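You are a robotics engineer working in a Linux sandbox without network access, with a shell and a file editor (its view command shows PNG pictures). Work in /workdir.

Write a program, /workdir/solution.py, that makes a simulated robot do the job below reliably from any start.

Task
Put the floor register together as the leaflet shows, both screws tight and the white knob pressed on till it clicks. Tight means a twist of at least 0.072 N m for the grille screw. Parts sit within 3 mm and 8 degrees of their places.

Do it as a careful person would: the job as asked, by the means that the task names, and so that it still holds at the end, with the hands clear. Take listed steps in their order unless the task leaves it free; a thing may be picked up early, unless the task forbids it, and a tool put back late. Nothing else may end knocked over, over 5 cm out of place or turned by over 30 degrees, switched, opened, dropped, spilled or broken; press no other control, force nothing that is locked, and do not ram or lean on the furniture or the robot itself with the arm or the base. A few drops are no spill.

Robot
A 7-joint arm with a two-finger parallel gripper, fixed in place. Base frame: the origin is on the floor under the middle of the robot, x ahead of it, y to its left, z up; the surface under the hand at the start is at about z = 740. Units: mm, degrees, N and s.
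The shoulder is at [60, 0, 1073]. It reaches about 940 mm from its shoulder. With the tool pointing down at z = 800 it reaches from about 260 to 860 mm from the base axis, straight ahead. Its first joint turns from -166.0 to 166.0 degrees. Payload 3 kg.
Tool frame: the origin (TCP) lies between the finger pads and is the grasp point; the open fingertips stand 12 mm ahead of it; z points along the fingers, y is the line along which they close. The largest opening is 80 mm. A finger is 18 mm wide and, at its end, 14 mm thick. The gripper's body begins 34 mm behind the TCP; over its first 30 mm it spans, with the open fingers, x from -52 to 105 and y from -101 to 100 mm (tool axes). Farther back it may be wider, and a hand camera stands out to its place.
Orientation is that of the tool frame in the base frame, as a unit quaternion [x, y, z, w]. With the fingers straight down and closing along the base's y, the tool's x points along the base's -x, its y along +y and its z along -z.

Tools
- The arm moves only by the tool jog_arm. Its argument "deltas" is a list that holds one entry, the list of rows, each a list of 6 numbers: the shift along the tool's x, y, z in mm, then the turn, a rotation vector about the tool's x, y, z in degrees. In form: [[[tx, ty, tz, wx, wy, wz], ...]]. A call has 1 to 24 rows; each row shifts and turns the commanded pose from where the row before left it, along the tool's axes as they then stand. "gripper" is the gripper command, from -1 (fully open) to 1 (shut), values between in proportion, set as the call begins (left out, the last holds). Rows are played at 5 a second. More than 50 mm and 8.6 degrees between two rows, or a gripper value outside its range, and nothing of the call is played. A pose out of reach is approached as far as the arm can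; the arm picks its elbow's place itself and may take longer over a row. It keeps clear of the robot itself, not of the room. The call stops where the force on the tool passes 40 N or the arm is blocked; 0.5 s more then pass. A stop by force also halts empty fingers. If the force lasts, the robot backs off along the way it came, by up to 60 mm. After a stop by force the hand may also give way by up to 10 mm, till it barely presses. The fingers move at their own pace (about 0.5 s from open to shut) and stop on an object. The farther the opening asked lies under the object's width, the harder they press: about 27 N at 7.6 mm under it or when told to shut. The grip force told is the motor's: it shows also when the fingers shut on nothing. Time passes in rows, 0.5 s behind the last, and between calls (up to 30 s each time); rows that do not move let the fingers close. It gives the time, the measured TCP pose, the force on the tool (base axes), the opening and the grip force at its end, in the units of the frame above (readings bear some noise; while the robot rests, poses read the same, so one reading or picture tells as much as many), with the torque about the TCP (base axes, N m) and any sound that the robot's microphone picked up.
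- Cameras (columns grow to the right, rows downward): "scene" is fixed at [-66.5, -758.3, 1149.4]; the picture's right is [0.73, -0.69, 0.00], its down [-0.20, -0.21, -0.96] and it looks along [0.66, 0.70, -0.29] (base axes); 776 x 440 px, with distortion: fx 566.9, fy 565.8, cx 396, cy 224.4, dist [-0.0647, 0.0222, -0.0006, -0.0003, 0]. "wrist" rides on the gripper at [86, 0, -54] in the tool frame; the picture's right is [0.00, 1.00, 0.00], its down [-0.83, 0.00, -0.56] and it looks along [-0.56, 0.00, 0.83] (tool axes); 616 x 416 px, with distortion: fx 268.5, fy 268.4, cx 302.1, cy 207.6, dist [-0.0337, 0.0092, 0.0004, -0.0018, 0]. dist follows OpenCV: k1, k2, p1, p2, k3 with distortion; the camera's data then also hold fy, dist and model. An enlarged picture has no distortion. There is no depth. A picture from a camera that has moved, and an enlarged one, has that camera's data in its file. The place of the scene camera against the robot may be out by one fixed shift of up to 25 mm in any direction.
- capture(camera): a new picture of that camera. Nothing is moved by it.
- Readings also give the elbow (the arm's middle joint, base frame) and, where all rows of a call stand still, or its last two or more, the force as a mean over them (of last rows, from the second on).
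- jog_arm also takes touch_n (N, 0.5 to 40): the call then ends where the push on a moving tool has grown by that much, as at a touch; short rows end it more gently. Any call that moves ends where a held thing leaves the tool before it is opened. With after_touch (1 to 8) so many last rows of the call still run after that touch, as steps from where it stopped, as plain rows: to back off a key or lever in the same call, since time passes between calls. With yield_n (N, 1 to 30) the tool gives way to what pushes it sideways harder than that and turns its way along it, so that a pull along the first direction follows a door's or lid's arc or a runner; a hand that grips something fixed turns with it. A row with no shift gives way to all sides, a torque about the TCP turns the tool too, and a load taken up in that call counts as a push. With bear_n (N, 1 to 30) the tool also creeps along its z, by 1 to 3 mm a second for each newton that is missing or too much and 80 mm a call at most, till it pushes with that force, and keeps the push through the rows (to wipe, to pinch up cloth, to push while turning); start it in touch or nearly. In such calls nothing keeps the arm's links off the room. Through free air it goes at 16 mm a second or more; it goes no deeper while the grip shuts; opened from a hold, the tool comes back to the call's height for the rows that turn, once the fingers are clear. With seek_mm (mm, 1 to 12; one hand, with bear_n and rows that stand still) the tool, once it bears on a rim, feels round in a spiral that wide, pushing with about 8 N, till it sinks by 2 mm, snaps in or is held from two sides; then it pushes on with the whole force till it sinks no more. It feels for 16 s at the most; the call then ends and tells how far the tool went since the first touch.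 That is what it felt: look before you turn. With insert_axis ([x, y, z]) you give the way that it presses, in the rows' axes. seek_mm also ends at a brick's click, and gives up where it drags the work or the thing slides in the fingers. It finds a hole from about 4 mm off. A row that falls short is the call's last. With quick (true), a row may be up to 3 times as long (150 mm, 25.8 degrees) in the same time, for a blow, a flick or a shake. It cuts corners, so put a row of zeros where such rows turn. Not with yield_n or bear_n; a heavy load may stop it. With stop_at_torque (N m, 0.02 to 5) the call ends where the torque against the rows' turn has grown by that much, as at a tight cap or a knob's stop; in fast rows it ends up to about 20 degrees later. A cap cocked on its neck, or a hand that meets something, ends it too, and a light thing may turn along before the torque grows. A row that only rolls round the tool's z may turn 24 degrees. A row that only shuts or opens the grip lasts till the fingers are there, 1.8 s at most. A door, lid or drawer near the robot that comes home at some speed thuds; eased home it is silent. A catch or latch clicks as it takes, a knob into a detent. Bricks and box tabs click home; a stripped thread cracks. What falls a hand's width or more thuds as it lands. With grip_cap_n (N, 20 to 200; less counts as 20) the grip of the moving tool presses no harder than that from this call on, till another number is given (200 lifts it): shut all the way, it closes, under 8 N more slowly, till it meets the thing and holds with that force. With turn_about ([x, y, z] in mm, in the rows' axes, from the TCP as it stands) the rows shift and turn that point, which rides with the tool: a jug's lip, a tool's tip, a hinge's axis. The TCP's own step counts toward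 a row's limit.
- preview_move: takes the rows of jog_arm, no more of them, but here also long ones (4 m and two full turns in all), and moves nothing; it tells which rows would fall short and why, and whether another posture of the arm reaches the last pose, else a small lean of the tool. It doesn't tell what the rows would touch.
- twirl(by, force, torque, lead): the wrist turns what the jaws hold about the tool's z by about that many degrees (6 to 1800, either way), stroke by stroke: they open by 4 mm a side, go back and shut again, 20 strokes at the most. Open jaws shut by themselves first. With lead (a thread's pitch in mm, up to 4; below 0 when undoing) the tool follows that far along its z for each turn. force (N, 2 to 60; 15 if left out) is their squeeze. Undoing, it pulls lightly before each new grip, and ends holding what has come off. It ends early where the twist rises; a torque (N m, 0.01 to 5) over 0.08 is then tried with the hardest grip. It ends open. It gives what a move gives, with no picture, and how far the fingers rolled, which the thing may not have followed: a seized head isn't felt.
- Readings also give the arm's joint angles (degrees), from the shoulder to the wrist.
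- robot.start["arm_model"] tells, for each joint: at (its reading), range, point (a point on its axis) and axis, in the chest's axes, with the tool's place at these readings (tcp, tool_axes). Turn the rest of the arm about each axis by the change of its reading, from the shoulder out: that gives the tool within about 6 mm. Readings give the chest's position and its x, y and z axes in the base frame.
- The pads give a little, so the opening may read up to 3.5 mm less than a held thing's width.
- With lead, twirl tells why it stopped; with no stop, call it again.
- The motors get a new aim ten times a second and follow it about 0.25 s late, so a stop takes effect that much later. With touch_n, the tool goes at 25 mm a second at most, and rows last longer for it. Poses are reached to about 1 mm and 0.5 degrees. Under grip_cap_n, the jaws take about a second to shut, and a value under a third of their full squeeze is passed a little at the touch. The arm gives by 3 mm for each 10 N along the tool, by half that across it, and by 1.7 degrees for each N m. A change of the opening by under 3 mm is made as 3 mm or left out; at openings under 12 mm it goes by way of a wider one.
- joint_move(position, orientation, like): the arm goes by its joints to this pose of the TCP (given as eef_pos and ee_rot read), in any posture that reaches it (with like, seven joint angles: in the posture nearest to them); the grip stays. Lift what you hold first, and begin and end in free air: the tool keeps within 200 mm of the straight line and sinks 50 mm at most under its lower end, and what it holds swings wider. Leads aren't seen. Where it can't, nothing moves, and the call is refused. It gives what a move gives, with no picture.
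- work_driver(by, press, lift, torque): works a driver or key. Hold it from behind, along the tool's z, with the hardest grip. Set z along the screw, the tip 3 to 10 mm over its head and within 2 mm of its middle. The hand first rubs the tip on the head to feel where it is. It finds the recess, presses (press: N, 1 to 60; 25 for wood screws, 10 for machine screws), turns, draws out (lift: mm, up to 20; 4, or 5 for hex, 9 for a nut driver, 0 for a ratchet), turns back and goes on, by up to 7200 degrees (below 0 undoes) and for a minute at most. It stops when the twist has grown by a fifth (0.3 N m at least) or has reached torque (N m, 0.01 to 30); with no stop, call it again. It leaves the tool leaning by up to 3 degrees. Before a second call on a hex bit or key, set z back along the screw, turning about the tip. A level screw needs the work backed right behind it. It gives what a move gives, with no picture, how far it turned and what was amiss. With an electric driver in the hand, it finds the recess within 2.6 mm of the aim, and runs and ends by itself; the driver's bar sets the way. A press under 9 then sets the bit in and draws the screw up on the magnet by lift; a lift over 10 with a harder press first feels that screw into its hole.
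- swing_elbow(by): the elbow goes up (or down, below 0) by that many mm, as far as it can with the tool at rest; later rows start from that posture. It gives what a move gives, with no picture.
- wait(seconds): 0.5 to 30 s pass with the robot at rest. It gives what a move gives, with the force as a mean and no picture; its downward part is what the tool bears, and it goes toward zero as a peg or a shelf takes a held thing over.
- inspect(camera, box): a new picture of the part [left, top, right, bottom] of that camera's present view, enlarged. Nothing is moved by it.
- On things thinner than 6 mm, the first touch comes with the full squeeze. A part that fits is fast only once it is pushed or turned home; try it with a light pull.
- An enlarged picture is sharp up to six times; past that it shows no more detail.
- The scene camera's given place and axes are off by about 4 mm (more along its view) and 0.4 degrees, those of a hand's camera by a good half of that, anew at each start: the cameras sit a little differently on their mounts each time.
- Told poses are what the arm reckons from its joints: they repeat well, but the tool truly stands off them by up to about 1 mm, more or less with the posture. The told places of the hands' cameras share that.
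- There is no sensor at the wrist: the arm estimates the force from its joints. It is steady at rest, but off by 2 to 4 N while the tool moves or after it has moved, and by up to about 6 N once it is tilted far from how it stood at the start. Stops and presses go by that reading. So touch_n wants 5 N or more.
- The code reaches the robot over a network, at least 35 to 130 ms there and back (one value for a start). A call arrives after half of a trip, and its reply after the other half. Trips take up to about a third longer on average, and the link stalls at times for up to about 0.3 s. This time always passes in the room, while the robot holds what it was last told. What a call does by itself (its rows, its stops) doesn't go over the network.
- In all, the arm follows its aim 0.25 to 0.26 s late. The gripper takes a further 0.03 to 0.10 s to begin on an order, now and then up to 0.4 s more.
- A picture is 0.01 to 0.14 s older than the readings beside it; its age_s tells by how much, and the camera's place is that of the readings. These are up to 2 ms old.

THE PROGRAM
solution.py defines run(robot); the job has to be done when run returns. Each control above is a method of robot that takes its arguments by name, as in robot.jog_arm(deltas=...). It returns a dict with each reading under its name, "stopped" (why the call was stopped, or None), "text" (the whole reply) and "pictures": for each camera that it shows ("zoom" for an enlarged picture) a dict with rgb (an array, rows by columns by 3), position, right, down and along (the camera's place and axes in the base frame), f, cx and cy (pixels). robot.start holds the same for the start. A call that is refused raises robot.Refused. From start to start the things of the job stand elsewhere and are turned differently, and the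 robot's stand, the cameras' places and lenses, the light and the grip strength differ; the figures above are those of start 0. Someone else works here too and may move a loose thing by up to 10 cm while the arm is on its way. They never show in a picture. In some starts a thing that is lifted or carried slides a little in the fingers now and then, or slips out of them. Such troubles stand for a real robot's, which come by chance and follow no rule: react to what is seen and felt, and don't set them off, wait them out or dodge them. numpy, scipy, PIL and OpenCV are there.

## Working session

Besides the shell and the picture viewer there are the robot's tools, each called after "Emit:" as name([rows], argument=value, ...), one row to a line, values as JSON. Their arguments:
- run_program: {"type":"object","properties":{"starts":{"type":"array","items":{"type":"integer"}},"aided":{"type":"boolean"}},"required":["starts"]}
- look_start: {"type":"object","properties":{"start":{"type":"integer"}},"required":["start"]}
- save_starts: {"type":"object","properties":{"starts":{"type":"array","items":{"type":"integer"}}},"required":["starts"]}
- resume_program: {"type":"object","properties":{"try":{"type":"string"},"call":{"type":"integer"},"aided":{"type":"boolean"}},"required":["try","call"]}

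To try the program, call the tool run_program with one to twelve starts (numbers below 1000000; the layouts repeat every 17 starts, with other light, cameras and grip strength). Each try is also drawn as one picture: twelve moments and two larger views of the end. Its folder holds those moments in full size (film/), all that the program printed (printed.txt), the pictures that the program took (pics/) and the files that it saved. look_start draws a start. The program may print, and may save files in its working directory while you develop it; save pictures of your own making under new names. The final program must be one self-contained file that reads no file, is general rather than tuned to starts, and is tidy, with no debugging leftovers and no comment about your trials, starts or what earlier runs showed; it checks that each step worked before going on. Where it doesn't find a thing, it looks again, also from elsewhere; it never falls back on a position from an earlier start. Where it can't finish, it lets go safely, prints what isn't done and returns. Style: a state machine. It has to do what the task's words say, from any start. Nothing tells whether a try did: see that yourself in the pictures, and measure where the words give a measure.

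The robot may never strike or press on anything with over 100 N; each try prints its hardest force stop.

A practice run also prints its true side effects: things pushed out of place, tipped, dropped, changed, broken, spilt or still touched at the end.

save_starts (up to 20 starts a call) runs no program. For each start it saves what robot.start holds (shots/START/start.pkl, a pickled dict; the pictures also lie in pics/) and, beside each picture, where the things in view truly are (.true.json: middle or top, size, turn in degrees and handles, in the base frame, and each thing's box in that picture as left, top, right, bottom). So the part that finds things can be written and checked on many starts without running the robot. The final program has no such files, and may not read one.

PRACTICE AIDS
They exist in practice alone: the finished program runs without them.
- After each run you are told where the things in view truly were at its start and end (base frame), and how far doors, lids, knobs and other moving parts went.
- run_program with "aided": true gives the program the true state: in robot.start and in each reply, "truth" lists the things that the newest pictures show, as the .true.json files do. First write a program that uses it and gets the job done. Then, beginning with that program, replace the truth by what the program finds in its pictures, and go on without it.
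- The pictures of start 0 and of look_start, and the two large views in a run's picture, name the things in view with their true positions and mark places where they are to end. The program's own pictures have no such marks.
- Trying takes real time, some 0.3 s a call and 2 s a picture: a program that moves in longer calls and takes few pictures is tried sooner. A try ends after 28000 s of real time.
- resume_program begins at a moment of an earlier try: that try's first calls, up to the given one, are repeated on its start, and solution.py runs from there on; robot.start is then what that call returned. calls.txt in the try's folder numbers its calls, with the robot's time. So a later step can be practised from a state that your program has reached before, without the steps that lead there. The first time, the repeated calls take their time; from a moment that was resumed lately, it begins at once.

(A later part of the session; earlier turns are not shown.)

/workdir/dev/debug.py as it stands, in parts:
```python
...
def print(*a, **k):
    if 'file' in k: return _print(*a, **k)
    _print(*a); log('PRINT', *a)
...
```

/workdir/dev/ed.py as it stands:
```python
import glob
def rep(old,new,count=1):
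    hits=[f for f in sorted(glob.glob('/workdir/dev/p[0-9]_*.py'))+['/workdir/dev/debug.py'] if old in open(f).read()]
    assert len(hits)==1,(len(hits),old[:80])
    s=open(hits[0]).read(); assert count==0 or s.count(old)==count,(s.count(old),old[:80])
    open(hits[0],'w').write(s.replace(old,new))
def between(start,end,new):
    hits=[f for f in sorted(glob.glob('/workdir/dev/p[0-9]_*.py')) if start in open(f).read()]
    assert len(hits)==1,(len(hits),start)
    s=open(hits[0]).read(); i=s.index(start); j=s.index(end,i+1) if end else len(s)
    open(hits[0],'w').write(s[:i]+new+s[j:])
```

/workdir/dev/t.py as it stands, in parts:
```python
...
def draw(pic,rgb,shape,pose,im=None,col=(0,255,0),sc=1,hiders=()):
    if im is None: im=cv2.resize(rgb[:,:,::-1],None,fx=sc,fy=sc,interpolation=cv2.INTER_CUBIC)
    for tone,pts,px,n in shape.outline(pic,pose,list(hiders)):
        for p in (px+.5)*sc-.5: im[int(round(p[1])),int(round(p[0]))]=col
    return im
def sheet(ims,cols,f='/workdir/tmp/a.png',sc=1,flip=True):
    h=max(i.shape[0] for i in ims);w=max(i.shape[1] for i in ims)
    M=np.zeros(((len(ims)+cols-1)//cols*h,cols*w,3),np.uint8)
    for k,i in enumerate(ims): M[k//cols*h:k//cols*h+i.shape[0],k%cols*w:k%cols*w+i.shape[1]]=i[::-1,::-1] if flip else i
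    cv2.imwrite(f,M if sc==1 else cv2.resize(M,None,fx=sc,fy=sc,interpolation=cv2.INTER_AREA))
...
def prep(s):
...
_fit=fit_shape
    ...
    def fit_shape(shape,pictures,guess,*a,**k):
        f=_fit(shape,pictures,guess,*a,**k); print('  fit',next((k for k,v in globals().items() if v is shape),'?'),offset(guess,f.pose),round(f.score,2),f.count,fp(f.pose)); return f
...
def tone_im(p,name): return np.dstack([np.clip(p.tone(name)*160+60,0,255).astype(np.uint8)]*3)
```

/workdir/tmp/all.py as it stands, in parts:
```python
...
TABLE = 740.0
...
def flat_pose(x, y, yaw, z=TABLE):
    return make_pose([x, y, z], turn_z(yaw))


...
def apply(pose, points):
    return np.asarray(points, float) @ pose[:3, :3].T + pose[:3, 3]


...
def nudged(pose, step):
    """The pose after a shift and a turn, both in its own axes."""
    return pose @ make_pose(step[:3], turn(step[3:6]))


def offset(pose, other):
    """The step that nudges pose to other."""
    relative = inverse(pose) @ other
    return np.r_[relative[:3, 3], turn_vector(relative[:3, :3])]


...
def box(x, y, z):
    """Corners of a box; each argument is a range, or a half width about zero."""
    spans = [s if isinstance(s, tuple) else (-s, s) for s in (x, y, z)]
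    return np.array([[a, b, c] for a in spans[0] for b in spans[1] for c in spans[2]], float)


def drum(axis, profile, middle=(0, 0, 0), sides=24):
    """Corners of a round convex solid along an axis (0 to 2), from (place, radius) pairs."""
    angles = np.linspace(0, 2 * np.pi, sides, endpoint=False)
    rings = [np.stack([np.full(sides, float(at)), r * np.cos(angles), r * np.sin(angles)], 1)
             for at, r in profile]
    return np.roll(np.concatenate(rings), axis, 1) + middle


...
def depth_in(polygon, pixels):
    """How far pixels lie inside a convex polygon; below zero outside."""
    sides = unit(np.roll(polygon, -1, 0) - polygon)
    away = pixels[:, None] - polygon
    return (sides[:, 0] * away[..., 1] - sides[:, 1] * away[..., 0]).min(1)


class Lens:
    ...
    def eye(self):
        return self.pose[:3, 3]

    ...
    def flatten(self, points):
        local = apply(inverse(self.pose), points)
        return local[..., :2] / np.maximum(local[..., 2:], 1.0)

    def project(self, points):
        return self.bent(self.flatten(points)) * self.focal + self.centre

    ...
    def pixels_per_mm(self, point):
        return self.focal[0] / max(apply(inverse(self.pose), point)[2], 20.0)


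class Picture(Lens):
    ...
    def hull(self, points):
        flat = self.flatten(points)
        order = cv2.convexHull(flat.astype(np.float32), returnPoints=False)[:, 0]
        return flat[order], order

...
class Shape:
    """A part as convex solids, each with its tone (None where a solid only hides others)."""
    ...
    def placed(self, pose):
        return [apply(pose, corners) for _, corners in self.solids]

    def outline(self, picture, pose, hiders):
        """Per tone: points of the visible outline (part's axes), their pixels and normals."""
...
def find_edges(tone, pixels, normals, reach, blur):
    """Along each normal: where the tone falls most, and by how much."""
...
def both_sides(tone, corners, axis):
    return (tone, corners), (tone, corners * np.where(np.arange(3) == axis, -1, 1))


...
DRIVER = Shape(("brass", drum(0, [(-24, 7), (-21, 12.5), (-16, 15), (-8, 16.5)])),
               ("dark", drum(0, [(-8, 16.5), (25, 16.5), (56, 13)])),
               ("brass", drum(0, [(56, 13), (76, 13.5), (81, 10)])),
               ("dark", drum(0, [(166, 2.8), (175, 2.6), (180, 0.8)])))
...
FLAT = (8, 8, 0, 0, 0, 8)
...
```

View /workdir/tmp/a.png

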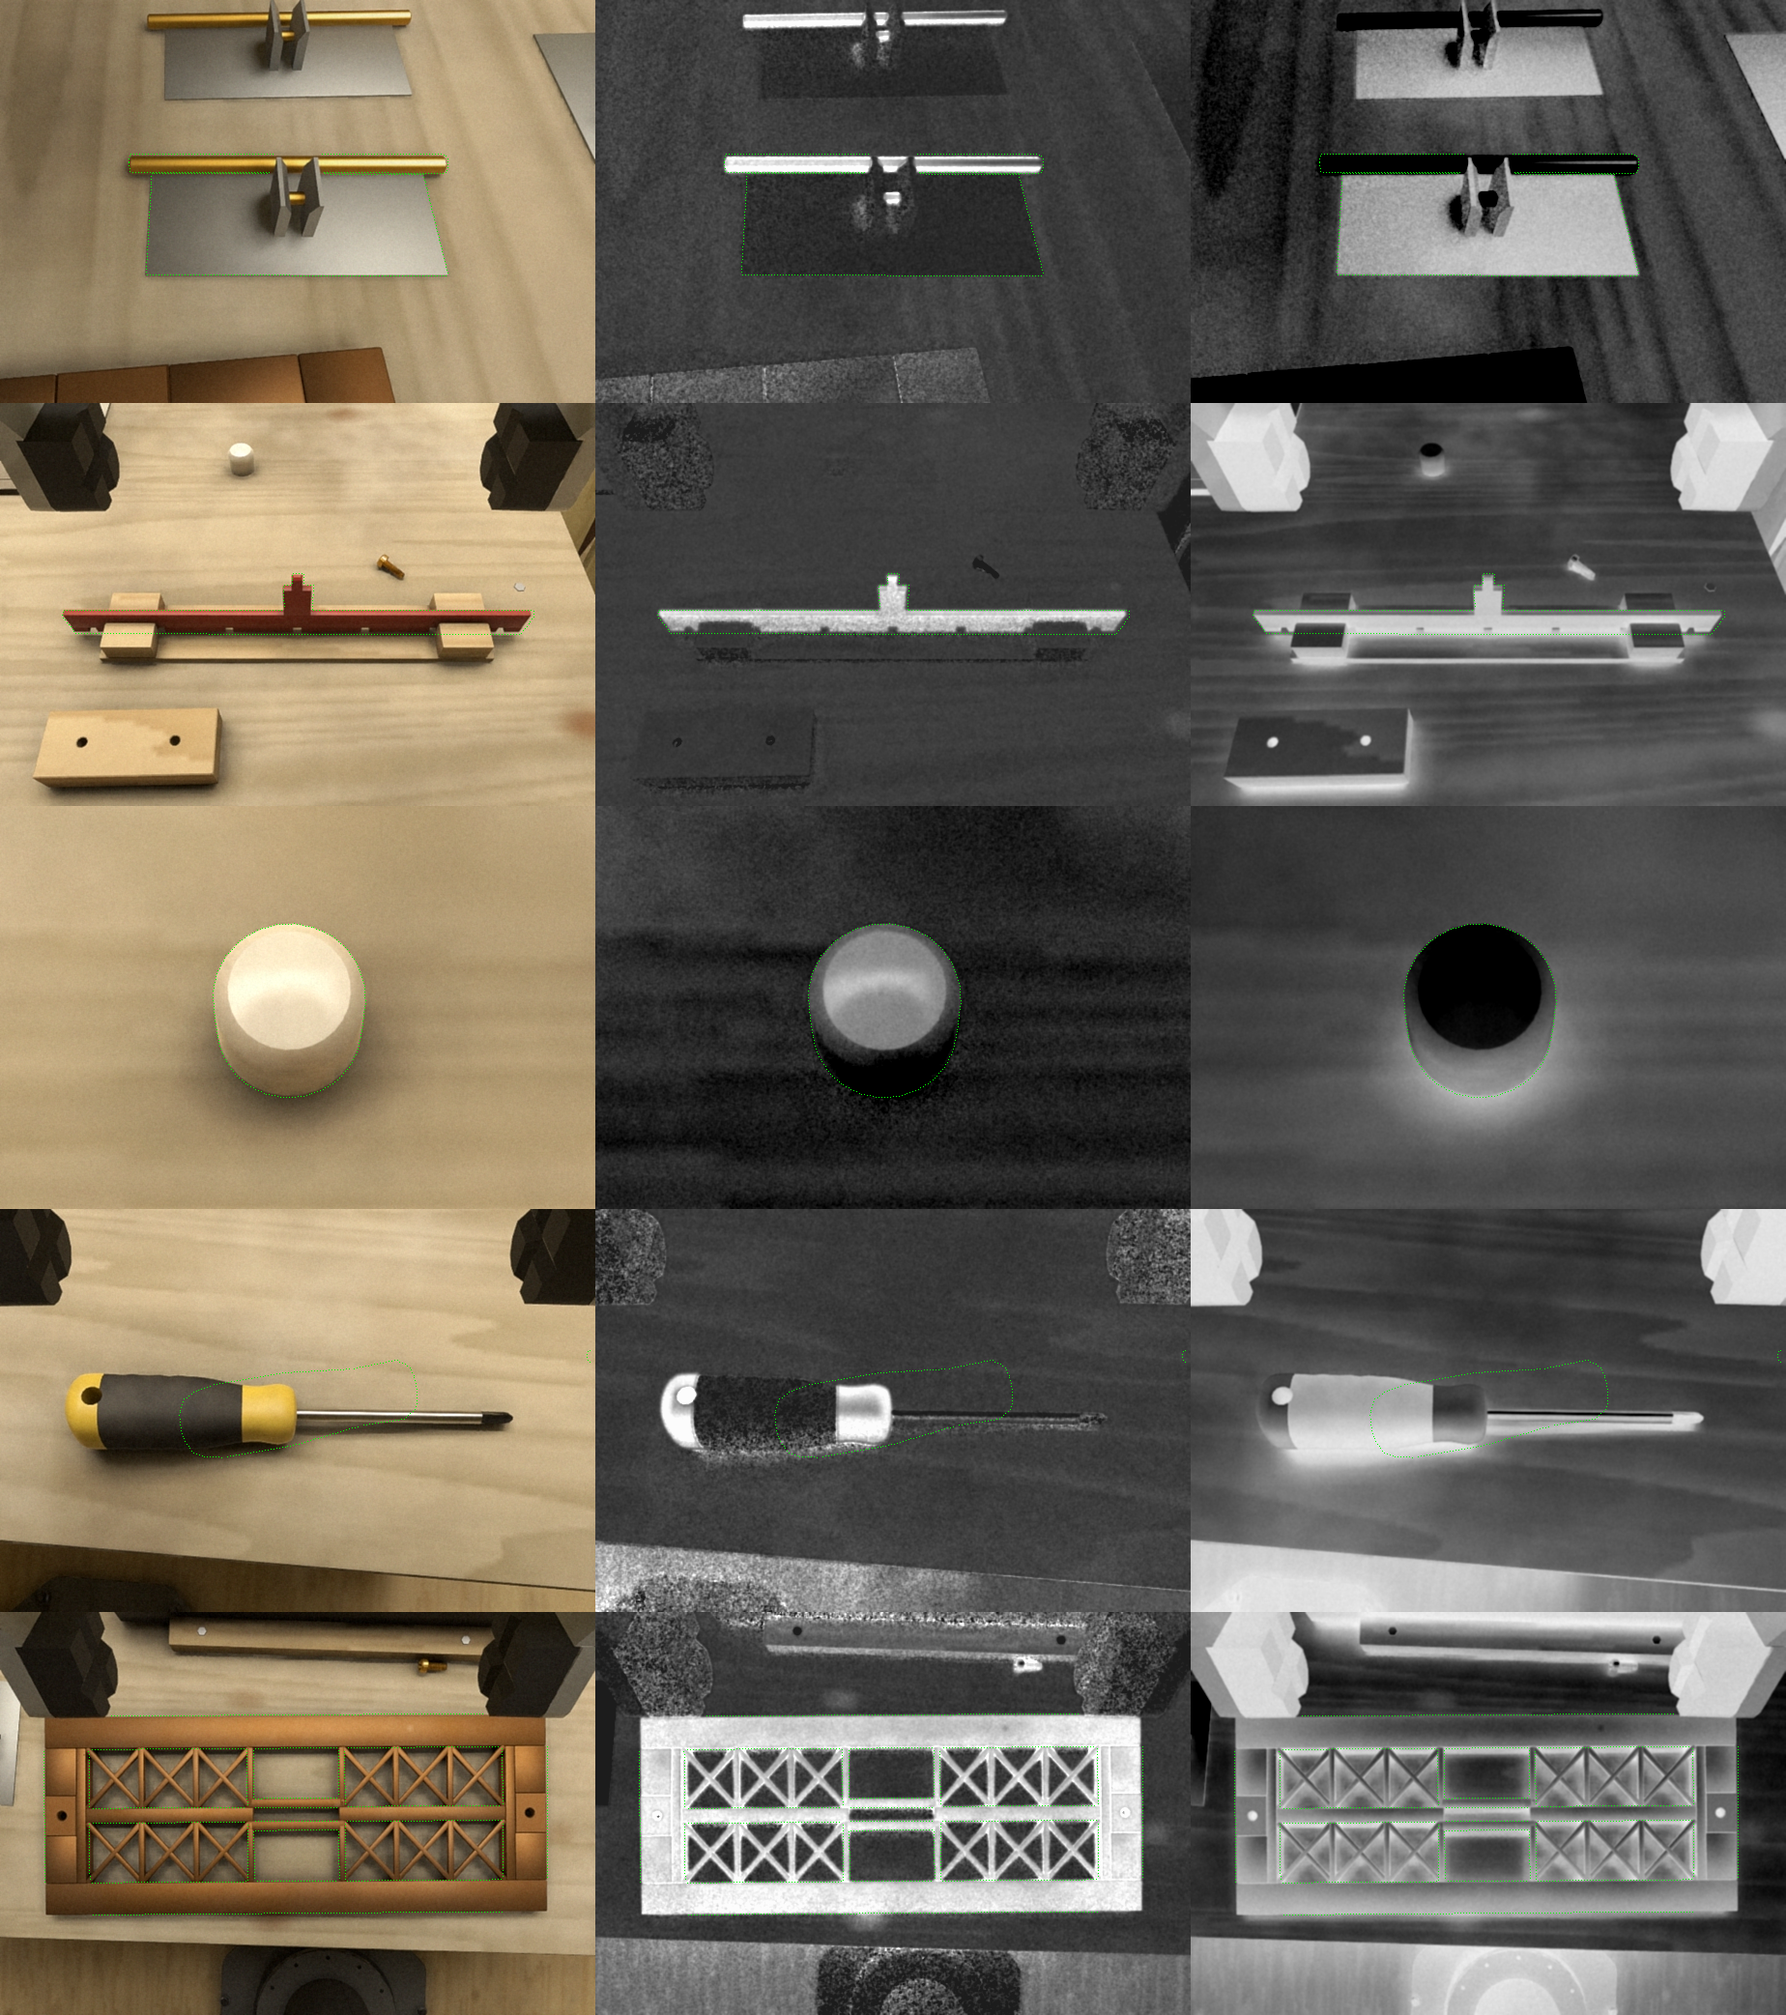

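```bash
cd /workdir && cat >> dev/t.py <<'E'
def measure(make,x0,cases,spread=FLAT,reach=3,rounds=4,slack=.4,prior=2.0,hiders=()):
    """cases: (pictures, pose). Alternates pose fits and a joint linear step on the dimensions."""
    x=np.array(x0,float); poses=[c[1] for c in cases]; free=np.flatnonzero(spread); n=len(x)
    for r in range(rounds):
        shape=make(*x); H=np.eye(n)/prior**2; g=(np.array(x0)-x)/prior**2; scores=[]
        for i,(pics,_) in enumerate(cases):
            f=_fit(shape,pics,poses[i],spread,reach,hiders,slack); poses[i]=pose=f.pose; scores.append(round(f.score,2)); J=[];R=[];W=[]
            for p in pics:
                sc=p.pixels_per_mm(apply(pose,shape.middle)); placed=shape.placed(pose)
                idx=[k for k,(t,_) in enumerate(shape.solids) if t]
                for tone,pts,px,nm in shape.outline(p,pose,list(hiders)):
                    k=min(idx,key=lambda k:np.abs(depth_in(p.hull(placed[k])[0],p.flatten(apply(pose,pts)))).mean())
                    gaps,falls=find_edges(p.tone(tone),px,nm,max(2,1.5*sc),1.5); fl=p.flatten(apply(pose,pts)); d0=depth_in(p.hull(placed[k])[0],fl)
                    cols=[(depth_in(p.hull(make(*(x+.05*np.eye(n)[j])).placed(pose)[k])[0],fl)-d0)*p.focal[0]/.05/sc for j in range(n)]
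                    cols+=[((p.project(apply(nudged(pose,.01*np.eye(6)[j]),pts))-px)*nm).sum(1)*100/sc for j in free]
                    J.append(np.stack(cols,1)); R.append(gaps/sc); W.append(np.clip(falls/.3-.2,0,1)/(1+(gaps/sc/.8)**2)**2)
            J,R,W=map(np.concatenate,(J,R,W)); A=(J.T*W)@J; b=J.T@(W*R); D=np.linalg.inv(A[n:,n:]+np.diag(np.array(spread,float)[free]**-2))
            H+=A[:n,:n]-A[:n,n:]@D@A[n:,:n]; g+=b[:n]-A[:n,n:]@D@b[n:]
        x+=np.linalg.solve(H,g); print(r,x,scores)
    return x,poses
E
cat > tmp/l.py <<'E'
exec(open('/workdir/dev/t.py').read())
D=[prep(s) for s in (1,9,11,14)]
def cases(tag,name,lift):
    out=[]
    for d in D:
        for l in d['tag'](tag):
            p=l['pic']; T=min(d['T'](name),key=lambda t:np.linalg.norm(p.project(np.array(t['centre']))-[308,208])); out.append(([p],flat_pose(*T['centre'][:2],T['yaw'],TABLE+lift)))
    return out
print('louver')
measure(lambda rx,rz,r,bx,by,bt:Shape(("brass", drum(1, [(-51, r), (51, r)], (rx, 0, rz))),("pale", box((-14, bx), by, (0, bt))), (None, box(8.5, 6.5, (0, 21)))),[-17,3,3,20,44,1.5],cases('louver','louver',0),(4,4,1,0,0,4))
print('bar')
measure(lambda lo,hi,tw,tz,sw:Shape(("red", box(138, 2, (lo, hi))), ("red", box(tw, 2, (19, tz))),("red", box(sw, 2, (43, 54)))),[0,20,8,44,3],cases('tie bar','tie bar',5),(4,4,1,0,0,4))
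print('grille')
measure(lambda a,b,c,e,f,z0:Shape(*both_sides("copper", box(175, (a, 69), (z0, 11)), 1),*both_sides("copper", box((b, 175), 69, (z0, 11)), 0),*both_sides("copper", box(31, (c, 11), (z0, 11)), 1),*both_sides("copper", box((30, 146), e, (z0, 11)), 0),*both_sides("copper", box((f, 34), 47, (z0, 11)), 0)),[47,146,5,5,30,6],cases('grille','floor grille',0),(4,4,2,0,0,4))
ims=[]
for d in D:
    l=d['tag']('cross screwdriver')[0]; p=l['pic']; T=d['T']('cross screwdriver')[0]; print(T)
    g=nudged(flat_pose(*T['centre'][:2],T['yaw'],TABLE+15.5),[-78,0,0,0,0,0]); f=fit_shape(DRIVER,[p],g,(8,8,2,0,2,8),10); print(offset(g,f.pose),f.score); ims.append(draw(p,l['shot']['rgb'],DRIVER,f.pose,sc=1.5))
sheet(ims,2)
E
python3 tmp/l.py
```

```text
louver
0 [-16.82   2.21   2.6   20.41  44.33   0.57] [0.77, 0.73, 0.78, 0.77, 0.76, 0.8, 0.75, 0.74]
1 [-17.04   2.4    2.6   20.09  44.21   1.08] [1.0, 0.99, 1.0, 1.0, 1.0, 0.9, 0.99, 0.99]
2 [-17.08   2.47   2.6   20.02  44.19   1.21] [1.0, 0.99, 1.0, 1.0, 0.99, 0.98, 0.99, 0.99]
3 [-17.09   2.49   2.6   20.01  44.19   1.24] [1.0, 0.99, 1.0, 1.0, 0.99, 0.98, 0.99, 0.99]
bar
0 [ 1.18 19.07  7.55 42.67  2.65] [0.46, 0.47, 0.46, 0.46]
1 [ 1.11 18.84  7.39 42.48  2.52] [0.74, 0.75, 0.73, 0.73]
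2 [ 1.19 18.9   7.36 42.58  2.48] [0.76, 0.78, 0.78, 0.76]
3 [ 1.32 19.04  7.35 42.72  2.48] [0.78, 0.78, 0.79, 0.77]
grille
0 [ 46.78 145.     4.19   5.28  29.96   6.83] [0.74, 0.73, 0.71, 0.54]
1 [ 46.72 144.02   4.1    5.4   29.96   6.97] [0.79, 0.78, 0.78, 0.59]
2 [ 46.71 143.78   4.09   5.45  29.97   6.88] [0.85, 0.82, 0.85, 0.62]
3 [ 46.71 143.76   4.09   5.48  29.98   6.82] [0.85, 0.8, 0.86, 0.64]
{'name': 'cross screwdriver', 'centre': [329.0, -291.0, 755.0], 'size': [204.0, 34.0, 31.0], 'yaw': -85.0, 'tilt': 0, 'foot_top_z': [740.0, 771.0], 'handles': [[324.0, -235.0, 755.0]]}
[-2.51  1.28 -3.97  0.    0.58 -1.25] 0.41232227488151657
{'name': 'cross screwdriver', 'centre': [355.0, -346.0, 755.0], 'size': [204.0, 34.0, 31.0], 'yaw': -89.0, 'tilt': 0, 'foot_top_z': [740.0, 771.0], 'handles': [[353.0, -289.0, 755.0]]}
[-2.26  1.57 -3.78  0.    0.21 -1.77] 0.431924882629108
{'name': 'cross screwdriver', 'centre': [131.0, -436.0, 755.0], 'size': [204.0, 34.0, 31.0], 'yaw': -142.0, 'tilt': 0, 'foot_top_z': [740.0, 771.0], 'handles': [[175.0, -401.0, 755.0]]}
[-2.4   1.52 -4.19  0.    0.05 -2.03] 0.3926940639269406
{'name': 'cross screwdriver', 'centre': [449.0, -329.0, 755.0], 'size': [204.0, 34.0, 31.0], 'yaw': -98.0, 'tilt': 0, 'foot_top_z': [740.0, 771.0], 'handles': [[457.0, -273.0, 755.0]]}
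[-3.47  3.48 -5.69 -0.   -1.56 -2.39] 0.3915094339622642
```

View /workdir/tmp/a.png

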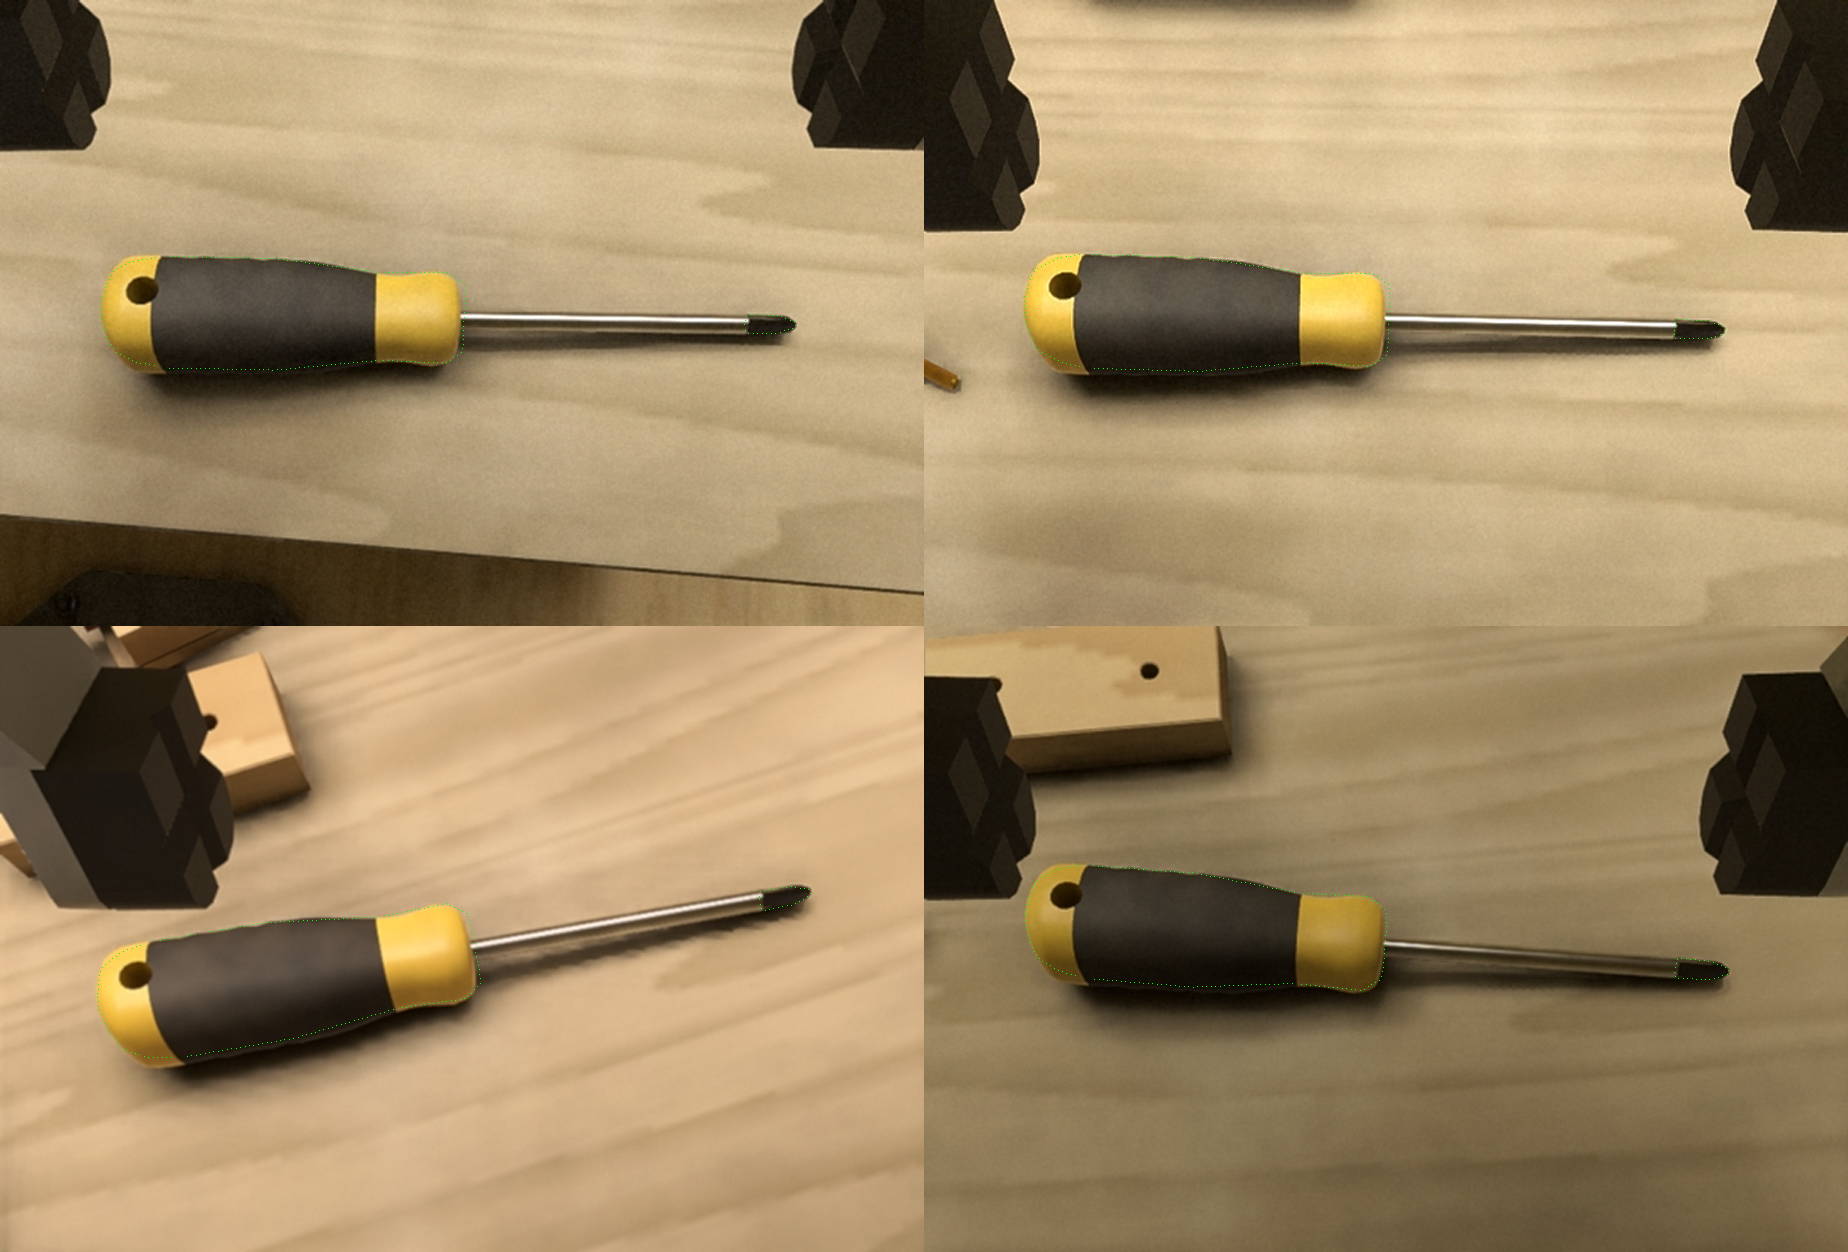

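```bash
cd /workdir && ls; for r in 006 007 008 009 010 011 012 013 014 015 016 017 018; do echo "== $r $(wc -c < runs/${r}_start0/printed.txt) $(grep -c . runs/${r}_start0/calls.txt) $(grep -o 'twirl\|work_driver' runs/${r}_start0/calls.txt | sort | uniq -c | tr '\n' ' ')"; done; ls *.md notes* 2>/dev/null; grep -il "twirl\|twist" runs/*/printed.txt
```

```text
dev
pics
runs
shots
solution.py
start0
tmp
== 006 8155 140 
== 007 2452 41 
== 008 1023 168 
== 009 3882 224 
== 010 1708 249 
== 011 3171 283       5 twirl 
== 012 2194 269       7 twirl 
== 013 3915 318       3 twirl 
== 014 1747 312      16 twirl 
== 015 1462 455      16 twirl 
== 016 1897 330      16 twirl 
== 017 398 338      16 twirl 
== 018 2012 402      16 twirl 
runs/011_start0/printed.txt
```

```bash
cd /workdir; for r in 011 012 013 014 015 ; do echo "== $r"; cut -c1-260 runs/${r}_start0/printed.txt | tail -22; done
```

```text
== 011
23.8 [0.007, 1.0, -0.002, -0.003]
[{'name': 'grille screw', 'centre': [595.0, 213.0, 798.0], 'size': [9.0, 9.0, 20.0], 'yaw': -154.0, 'tilt': 0, 'foot_top_z': [788.0, 808.0]}]
twirl time_s: 439.4 | eef_pos: [595.3, 212.7, 816.7] | ft_force: [0.5, 1.4, 0.0] | mean force: [0.39, 1.47, 0.05] | torque: [-0.28, 0.03, -0.21] | grip_width: 14.8 | finger_force: 0.1 | fingers rolled: 720.0 | strokes: 6
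23.3 [0.011, 1.0, 0.0, -0.004]
[{'name': 'grille screw', 'centre': [595.0, 213.0, 797.0], 'size': [9.0, 9.0, 20.0], 'yaw': -155.0, 'tilt': 0, 'foot_top_z': [787.0, 807.0]}]
twirl time_s: 501.3 | eef_pos: [595.3, 212.6, 815.6] | ft_force: [0.5, 1.3, -0.1] | mean force: [0.48, 1.26, -0.19] | torque: [-0.28, 0.07, -0.19] | grip_width: 14.8 | finger_force: 0.1 | fingers rolled: 734.0 | strokes: 7
1.2 [-0.207, 0.978, -0.003, -0.008]
[{'name': 'grille screw', 'centre': [595.0, 213.0, 795.0], 'size': [9.0, 9.0, 20.0], 'yaw': -126.0, 'tilt': 0, 'foot_top_z': [785.0, 805.0]}]
twirl time_s: 531.6 | eef_pos: [595.3, 212.3, 815.6] | ft_force: [1.1, 1.4, 0.4] | mean force: [1.03, 1.3, 0.33] | torque: [-0.29, 0.18, -0.01] | grip_width: 14.8 | finger_force: 0.0 | fingers rolled: 360.0 | strokes: 4
-2.4 [-0.203, 0.979, -0.002, -0.011]
[{'name': 'grille screw', 'centre': [595.0, 213.0, 795.0], 'size': [9.0, 9.0, 20.0], 'yaw': -128.0, 'tilt': 0, 'foot_top_z': [785.0, 805.0]}]
twirl time_s: 572.9 | eef_pos: [596.6, 213.1, 815.7] | ft_force: [1.1, 0.9, 0.4] | mean force: [1.24, 1.02, 0.27] | torque: [-0.38, 0.14, -0.15] | grip_width: 14.6 | finger_force: 0.2 | fingers rolled: 360.0 | strokes: 5
5.1 [-0.124, 0.992, -0.002, -0.012]
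[{'name': 'grille screw', 'centre': [596.0, 213.0, 795.0], 'size': [9.0, 9.0, 20.0], 'yaw': -128.0, 'tilt': 0, 'foot_top_z': [785.0, 805.0]}]
knob [-1.2  0.   0.6]
grip time_s: 581.3 | eef_pos: [586.8, -339.0, 758.6] | ft_force: [1.8, 2.4, -0.9] | mean force: [1.79, 2.34, -0.91] | torque: [-0.4, 0.08, -0.06] | grip_width: 19.0 | finger_force: 26.7
over [-0.2 -0.3 -0.1]
touch time_s: 590.7 | eef_pos: [596.1, 49.7, 822.6] | ft_force: [1.7, 0.9, -0.2] | torque: [-0.26, 0.13, -0.1] | grip_width: 19.0 | finger_force: 27.4 | stopped in row 17: the force on the tool changed by as much as was asked; the commanded pose now lies on th
press time_s: 594.4 | eef_pos: [598.7, 49.7, 819.8] | ft_force: [-1.6, 0.2, 24.9] | torque: [-0.34, 0.13, -0.1] | grip_width: 19.0 | finger_force: 26.8 | heard: snap
[{'name': 'slide knob', 'centre': [599.0, 50.0, 812.0], 'size': [20.0, 20.0, 18.0], 'yaw': 116.0, 'tilt': 3, 'foot_top_z': [802.0, 822.0]}]
open time_s: 596.4 | eef_pos: [598.7, 49.7, 819.8] | ft_force: [1.2, 1.0, 1.2] | mean force: [1.17, 1.07, 1.41] | torque: [-0.21, 0.07, -0.05] | grip_width: 39.8 | finger_force: 0.0
[{'name': 'slide knob', 'centre': [596.0, 50.0, 812.0], 'size': [20.0, 20.0, 18.0], 'yaw': 116.0, 'tilt': 0, 'foot_top_z': [803.0, 821.0]}]
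== 012
ee_rot: [0.736, 0.677, -0.001, -0.001]
ft_force: [-0.9, 1.6, 1.3]
torque: [-0.45, 0.11, -0.11]
grip_width: 8.1
finger_force: 18.0
joint angles: [39.1, 29.9, -16.7, 120.8, 16.1, 31.6, 105.5]
elbow: [250.0, 123.9, 1308.1]
chest position: [0.0, 0.0, 1073.0]
chest axes: [[1.0, 0.0, 0.0001], [0.0, 1.0, 0.0], [-0.0001, 0.0, 1.0]]
stops so far: 1, the hardest at 40 N
stopped: the force on the tool passed its limit at 40 N (the readings are from after the stop); the commanded pose is now the measured one
fingers rolled: 87.0
strokes: 4
    [([594.0, 213.0, 796.0], 109.0)]
0.05 None [594.2, 211.5, 813.9] [-0.21, 0.25, -0.03] ['stops so far: 1, the hardest at 40 N', 'fingers rolled: 180.0', 'strokes: 3']
    [([594.0, 213.0, 796.0], -72.0)]
0.072 None [594.6, 212.6, 813.5] [-0.19, 0.15, -0.21] ['stops so far: 1, the hardest at 40 N', 'fingers rolled: 180.0', 'strokes: 3']
    [([595.0, 213.0, 795.0], 107.0)]
0.1 None [594.8, 211.8, 813.5] [-0.29, 0.03, -0.19] ['stops so far: 1, the hardest at 40 N', 'fingers rolled: 180.0', 'strokes: 3']
    [([595.0, 213.0, 795.0], -74.0)]
0.15 None [594.3, 212.1, 815.1] [-0.3, 0.03, -0.07] ['stops so far: 1, the hardest at 40 N', 'fingers rolled: 180.0', 'strokes: 3']
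    [([594.0, 213.0, 795.0], -130.0)]
== 013
turn yaw -11.8 [595.9, 212.3, 814.2] 0.04 [1.9, 0.5, -0.5] 7.5 26.8 [(795.0, -129.0)] None
turn yaw -14.7 [595.8, 212.3, 814.1] -0.06 [1.7, -0.3, 0.0] 7.3 26.9 [(795.0, -129.0)] None
turn yaw -17.7 [595.9, 212.3, 814.1] -0.07 [1.2, 1.0, -0.9] 7.3 27.0 [(795.0, -130.0)] None
turn yaw -20.6 [595.9, 212.2, 814.1] -0.09 [1.8, 1.0, -0.4] 7.3 27.3 [(795.0, -131.0)] None
turn yaw -23.7 [595.9, 212.2, 814.1] -0.13 [1.6, 0.0, -0.7] 7.5 26.8 [(795.0, -131.0)] None
open yaw -24.0 [595.9, 212.2, 814.2] -0.2 [1.2, 0.7, -1.1] 16.4 0.0 [(795.0, -131.0)] None
free -0.16
free -0.07
free -0.01
free 0.01
grip yaw -36.0 [595.6, 212.3, 814.1] 0.02 [0.2, 1.1, -0.6] 7.5 27.1 [(795.0, -132.0)] None
sat yaw -66.1 [595.6, 212.1, 814.2] -0.23 [2.0, 0.6, -0.5] 7.3 27.3 [(795.0, -132.0)] None
 time_s: 535.2 | eef_pos: [595.5, 212.3, 814.2] | ft_force: [3.6, 3.1, -1.6] | torque: [-0.29, 0.4, -0.09] | grip_width: 7.5 | finger_force: 26.7 | stopped in row 2: the torque grew by the amount asked; the commanded pose is now the measured one
sat yaw -68.2 [595.5, 212.3, 814.2] -0.09 [3.6, 3.1, -1.6] 7.5 26.7 [(795.0, -132.0)] stopped in row 2: the torque grew by the amount asked; the commanded pose is now the measured one
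 time_s: 536.2 | eef_pos: [595.5, 212.4, 814.2] | ft_force: [1.3, 1.7, 0.5] | torque: [-0.23, -0.12, -0.13] | grip_width: 7.5 | finger_force: 27.0 | stopped in row 2: the torque grew by the amount asked; the commanded pose is now the measured one
sat yaw -68.9 [595.5, 212.4, 814.2] -0.13 [1.3, 1.7, 0.5] 7.5 27.0 [(795.0, -132.0)] stopped in row 2: the torque grew by the amount asked; the commanded pose is now the measured one
open yaw -69.3 [595.5, 212.3, 814.2] -0.19 [2.1, 0.7, 1.1] 15.6 0.2 [(795.0, -132.0)] None
free sat yaw -69.2 [595.7, 212.4, 814.4] -0.22 [0.8, -0.1, 0.5] 15.6 0.0 [(795.0, -132.0)] None
 time_s: 544.6 | eef_pos: [595.8, 212.5, 814.2] | ft_force: [1.2, 1.7, 1.3] | torque: [-0.39, 0.01, -0.14] | grip_width: 15.6 | finger_force: 0.2 | stopped in row 2: the torque grew by the amount asked; the commanded pose is now the measured one
free sat yaw -41.7 [595.8, 212.5, 814.2] -0.14 [1.2, 1.7, 1.3] 15.6 0.2 [(795.0, -132.0)] stopped in row 2: the torque grew by the amount asked; the commanded pose is now the measured one
 time_s: 548.1 | eef_pos: [596.0, 212.6, 814.5] | ft_force: [0.2, 1.8, -0.1] | torque: [-0.37, 0.01, -0.07] | grip_width: 15.6 | finger_force: 0.0 | stopped in row 6: the torque grew by the amount asked; the commanded pose is now the measured one
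free sat yaw -31.0 [596.0, 212.6, 814.5] -0.07 [0.2, 1.8, -0.1] 15.6 0.0 [(795.0, -132.0)] stopped in row 6: the torque grew by the amount asked; the commanded pose is now the measured one
== 014
begin yaw -95.4 [594.6, 211.7, 813.5] [0.8, 1.5, -0.2] 14.8 0.0 [(795.0, -74.0)] None None None 528.7
F=2 yaw -69.7 [595.0, 212.2, 813.6] [1.5, 1.8, 0.5] 15.1 0.1 [(795.0, -126.0)] None 70.0 2 538.9
F=4 yaw -70.2 [594.7, 212.5, 813.5] [0.6, 1.4, -0.7] 15.1 0.1 [(795.0, -127.0)] None 70.0 2 548.3
F=6 yaw -69.9 [594.5, 213.3, 814.4] [1.5, 2.3, -0.3] 14.8 0.0 [(795.0, -128.0)] None 70.0 2 557.7
F=9 yaw -70.0 [595.0, 211.7, 813.3] [0.7, 0.7, -0.5] 15.1 0.1 [(795.0, -128.0)] None 70.0 2 567.5
F=12 yaw -69.8 [594.7, 212.3, 814.4] [0.4, 1.4, 0.6] 14.8 0.1 [(795.0, -128.0)] None 70.0 2 576.9
F=16 yaw -70.0 [594.8, 211.7, 813.3] [0.9, 1.4, -0.3] 15.1 0.0 [(795.0, -128.0)] None 70.0 2 586.3
F=20 yaw -70.0 [595.0, 211.5, 814.4] [1.1, 2.2, 0.6] 14.8 0.1 [(795.0, -128.0)] None 70.0 2 595.7
F=27 yaw -70.0 [594.9, 212.6, 814.4] [1.8, 0.5, -0.7] 14.6 0.0 [(795.0, -132.0)] None 70.0 2 604.8
F=40 yaw -70.0 [594.8, 212.4, 813.3] [1.9, 2.7, -0.4] 14.8 0.1 [(795.0, -132.0)] None 70.0 2 614.1
F=60 yaw -70.0 [594.8, 211.9, 814.3] [3.1, 1.2, 0.1] 15.6 0.1 [(795.0, -132.0)] None 70.0 2 623.2
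grip yaw -0.2 [594.7, 212.7, 814.4] [1.3, 0.5, 1.2] 7.5 27.4 [(795.0, -132.0)] None None None 627.0
slide [594.7, 212.6, 814.4] [3.2, -0.27, 0.93] 7.3
slide [594.3, 212.6, 814.4] [6.21, 0.15, 0.8] 7.3
slide [594.3, 212.6, 814.4] [7.67, 0.28, 0.8] 7.3
slide [594.3, 212.9, 814.2] [12.47, 0.92, 0.54] 7.3
slide [594.2, 212.9, 814.2] [12.23, 0.95, 0.52] 7.3
slide [594.1, 212.9, 814.2] [16.46, 1.47, 0.39] 7.3
slide [593.5, 212.8, 814.5] [18.22, 1.64, 0.34] 7.3
slide [593.4, 212.8, 814.6] [17.73, 1.62, 0.34] 7.3
slide [593.2, 212.9, 814.6] [18.68, 1.42, 0.42] 7.3
open yaw -0.3 [593.2, 212.8, 814.6] [1.4, 1.7, 0.5] 16.4 0.1 [(795.0, -132.0)] None None None 640.0
== 015
16 [-0.07 -0.07 -0.16 -0.19 -0.15 -0.15 -0.14 -0.22 -0.19 -0.13 -0.02 -0.05] mean -0.140 [587.1 213.2 813.4] 16.4
16 [-0.23 -0.09 -0.02 -0.1  -0.05  0.1  -0.01  0.01 -0.11 -0.02 -0.19  0.02] mean -0.037 [586.6 213.6 813.4] 16.4
0 [-0.25 -0.19 -0.06 -0.09 -0.13 -0.04 -0.01 -0.05 -0.09  0.    0.    0.02] mean -0.045 [587.9 214.8 813.2] 7.8
16 [-0.06 -0.08 -0.06  0.02 -0.15 -0.18 -0.13 -0.17 -0.13 -0.06 -0.07  0.06] mean -0.087 [587.  213.4 813.4] 15.6
0 [-0.1  -0.08 -0.02 -0.03 -0.17 -0.11 -0.02 -0.13 -0.17 -0.18 -0.08  0.01] mean -0.090 [587.8 215.2 813.3] 7.8
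16 [-0.04 -0.07  0.06 -0.05 -0.04 -0.18 -0.09 -0.06 -0.16 -0.11 -0.18 -0.17] mean -0.098 [587.2 213.2 813.5] 15.9
0 [-0.16 -0.13 -0.01 -0.13  0.   -0.04  0.05  0.05  0.17  0.08 -0.06 -0.02] mean 0.009 [587.8 215.2 813.3] 7.8
16 [-0.05 -0.13 -0.02 -0.13  0.   -0.01  0.04  0.03 -0.05 -0.1  -0.16 -0.01] mean -0.041 [587.5 212.8 813.3] 15.9
[-0.49, 0.2, 4.26]
slide [587.2, 213.0, 813.3] [-4.45, -0.67, 5.54] 7.8
slide [587.8, 213.1, 813.4] [-7.46, -0.74, 6.71] 7.8
slide [588.4, 213.3, 813.5] [-10.07, -0.78, 7.92] 7.8
slide [588.5, 213.3, 813.5] [-15.72, -1.66, 9.88] 7.8
slide [588.6, 213.3, 813.5] [-19.9, -2.3, 11.15] 7.8
slide [590.1, 213.3, 813.4] [-20.82, -2.63, 10.8] 7.8
slide [592.1, 213.3, 813.2] [-19.88, -2.65, 10.42] 7.8
slide [592.3, 213.3, 813.2] [-20.37, -2.7, 10.9] 7.8
slide [594.2, 213.2, 813.4] [-19.22, -2.12, 10.14] 7.8
[-0.42, 0.76, 0.67]
[([596.0, 214.0, 795.0], -144.0)]
```

```bash
cd /workdir && cat > tmp/e.py <<'E'
import sys; sys.path.insert(0,'/workdir/dev')
from ed import *
between('LOUVER = Shape(','KNOB = Shape(','''LOUVER = Shape(("brass", drum(1, [(-51, 2.6), (51, 2.6)], (-17.1, 0, 2.5))),
               ("pale", box((-15, 20), 44.2, (0, 1.2))), (None, box(8.5, 6.5, (0, 21))))
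BAR = Shape(("red", box(138, 2, (1, 19))), ("red", box(7.5, 2, (18, 42.7))),
            ("red", box(2.5, 2, (42, 54))))
GRILLE = Shape(*both_sides("copper", box(175, (46.7, 69), (7, 11)), 1),
               *both_sides("copper", box((143.8, 175), 69, (7, 11)), 0),
               *both_sides("copper", box(31, (4.1, 11), (7, 11)), 1),
               *both_sides("copper", box((30, 146), 5.5, (7, 11)), 0),
               *both_sides("copper", box((30, 34), 47, (7, 11)), 0))
''')
E
python3 tmp/e.py; cat > tmp/l.py <<'E'
exec(open('/workdir/dev/t.py').read())
D=[prep(s) for s in (1,9,11,14)]
C=[];L=[]
for d in D:
    l=d['tag']('cross screwdriver')[0]; p=l['pic']; T=d['T']('cross screwdriver')[0]; L.append(l)
    C.append(([p],nudged(flat_pose(*T['centre'][:2],T['yaw'],TABLE+15.5),[-78,0,0,0,0,0])))
make=lambda x0,r1,r2,r3,r4,r5,r6,x1,r7,x2,r8,x3:Shape(("brass", drum(0, [(x0, 6), (x0+3, r1), (x0+8, r2), (-10, r3)])),("pale", drum(0, [(-10, r3), (25, r4), (54, r5)])),("brass", drum(0, [(54, r5), (x1-5, r6), (x1, r7)])),("dark", drum(0, [(x2, r8), (x3-5, r8), (x3, 0.8)])))
x,poses=measure(make,[-26,12.5,15,16.5,16.5,13,13.5,79,10,164,2.8,178],C,(3,3,0,0,0,3),reach=6,rounds=5)
ims=[]
for l,pose,c in zip(L,poses,C):
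    p=l['pic']; print(offset(c[1],pose)); ims+= [draw(p,l['shot']['rgb'],make(*x),pose)[100:330],draw(p,tone_im(p,'pale'),make(*x),pose)[100:330]]
sheet(ims,2,sc=1.4)
E
python3 tmp/l.py
```

```text
0 [-25.66  12.47  15.43  16.38  16.46  12.96  13.75  78.06  10.03 163.54   2.9  177.04] [0.48, 0.52, 0.52, 0.43]
1 [-25.23  12.71  15.64  16.32  16.46  12.94  13.88  77.68   9.93 163.27   3.03 176.64] [0.5, 0.54, 0.56, 0.47]
2 [-24.92  12.97  15.7   16.3   16.46  12.91  14.    77.33  10.01 162.86   3.08 176.37] [0.5, 0.56, 0.61, 0.47]
3 [-24.77  13.13  15.74  16.29  16.46  12.87  14.08  77.09  10.22 162.75   3.12 176.25] [0.53, 0.6, 0.62, 0.5]
4 [-24.69  13.12  15.8   16.26  16.46  12.86  14.11  76.97  10.3  162.83   3.21 176.18] [0.56, 0.63, 0.63, 0.52]
[-0.21 -1.13  0.    0.    0.   -1.19]
[-0.12 -1.27  0.    0.    0.   -1.6 ]
[ 0.15 -1.84  0.    0.    0.   -1.84]
[-0.   -0.28  0.    0.    0.   -1.48]
```

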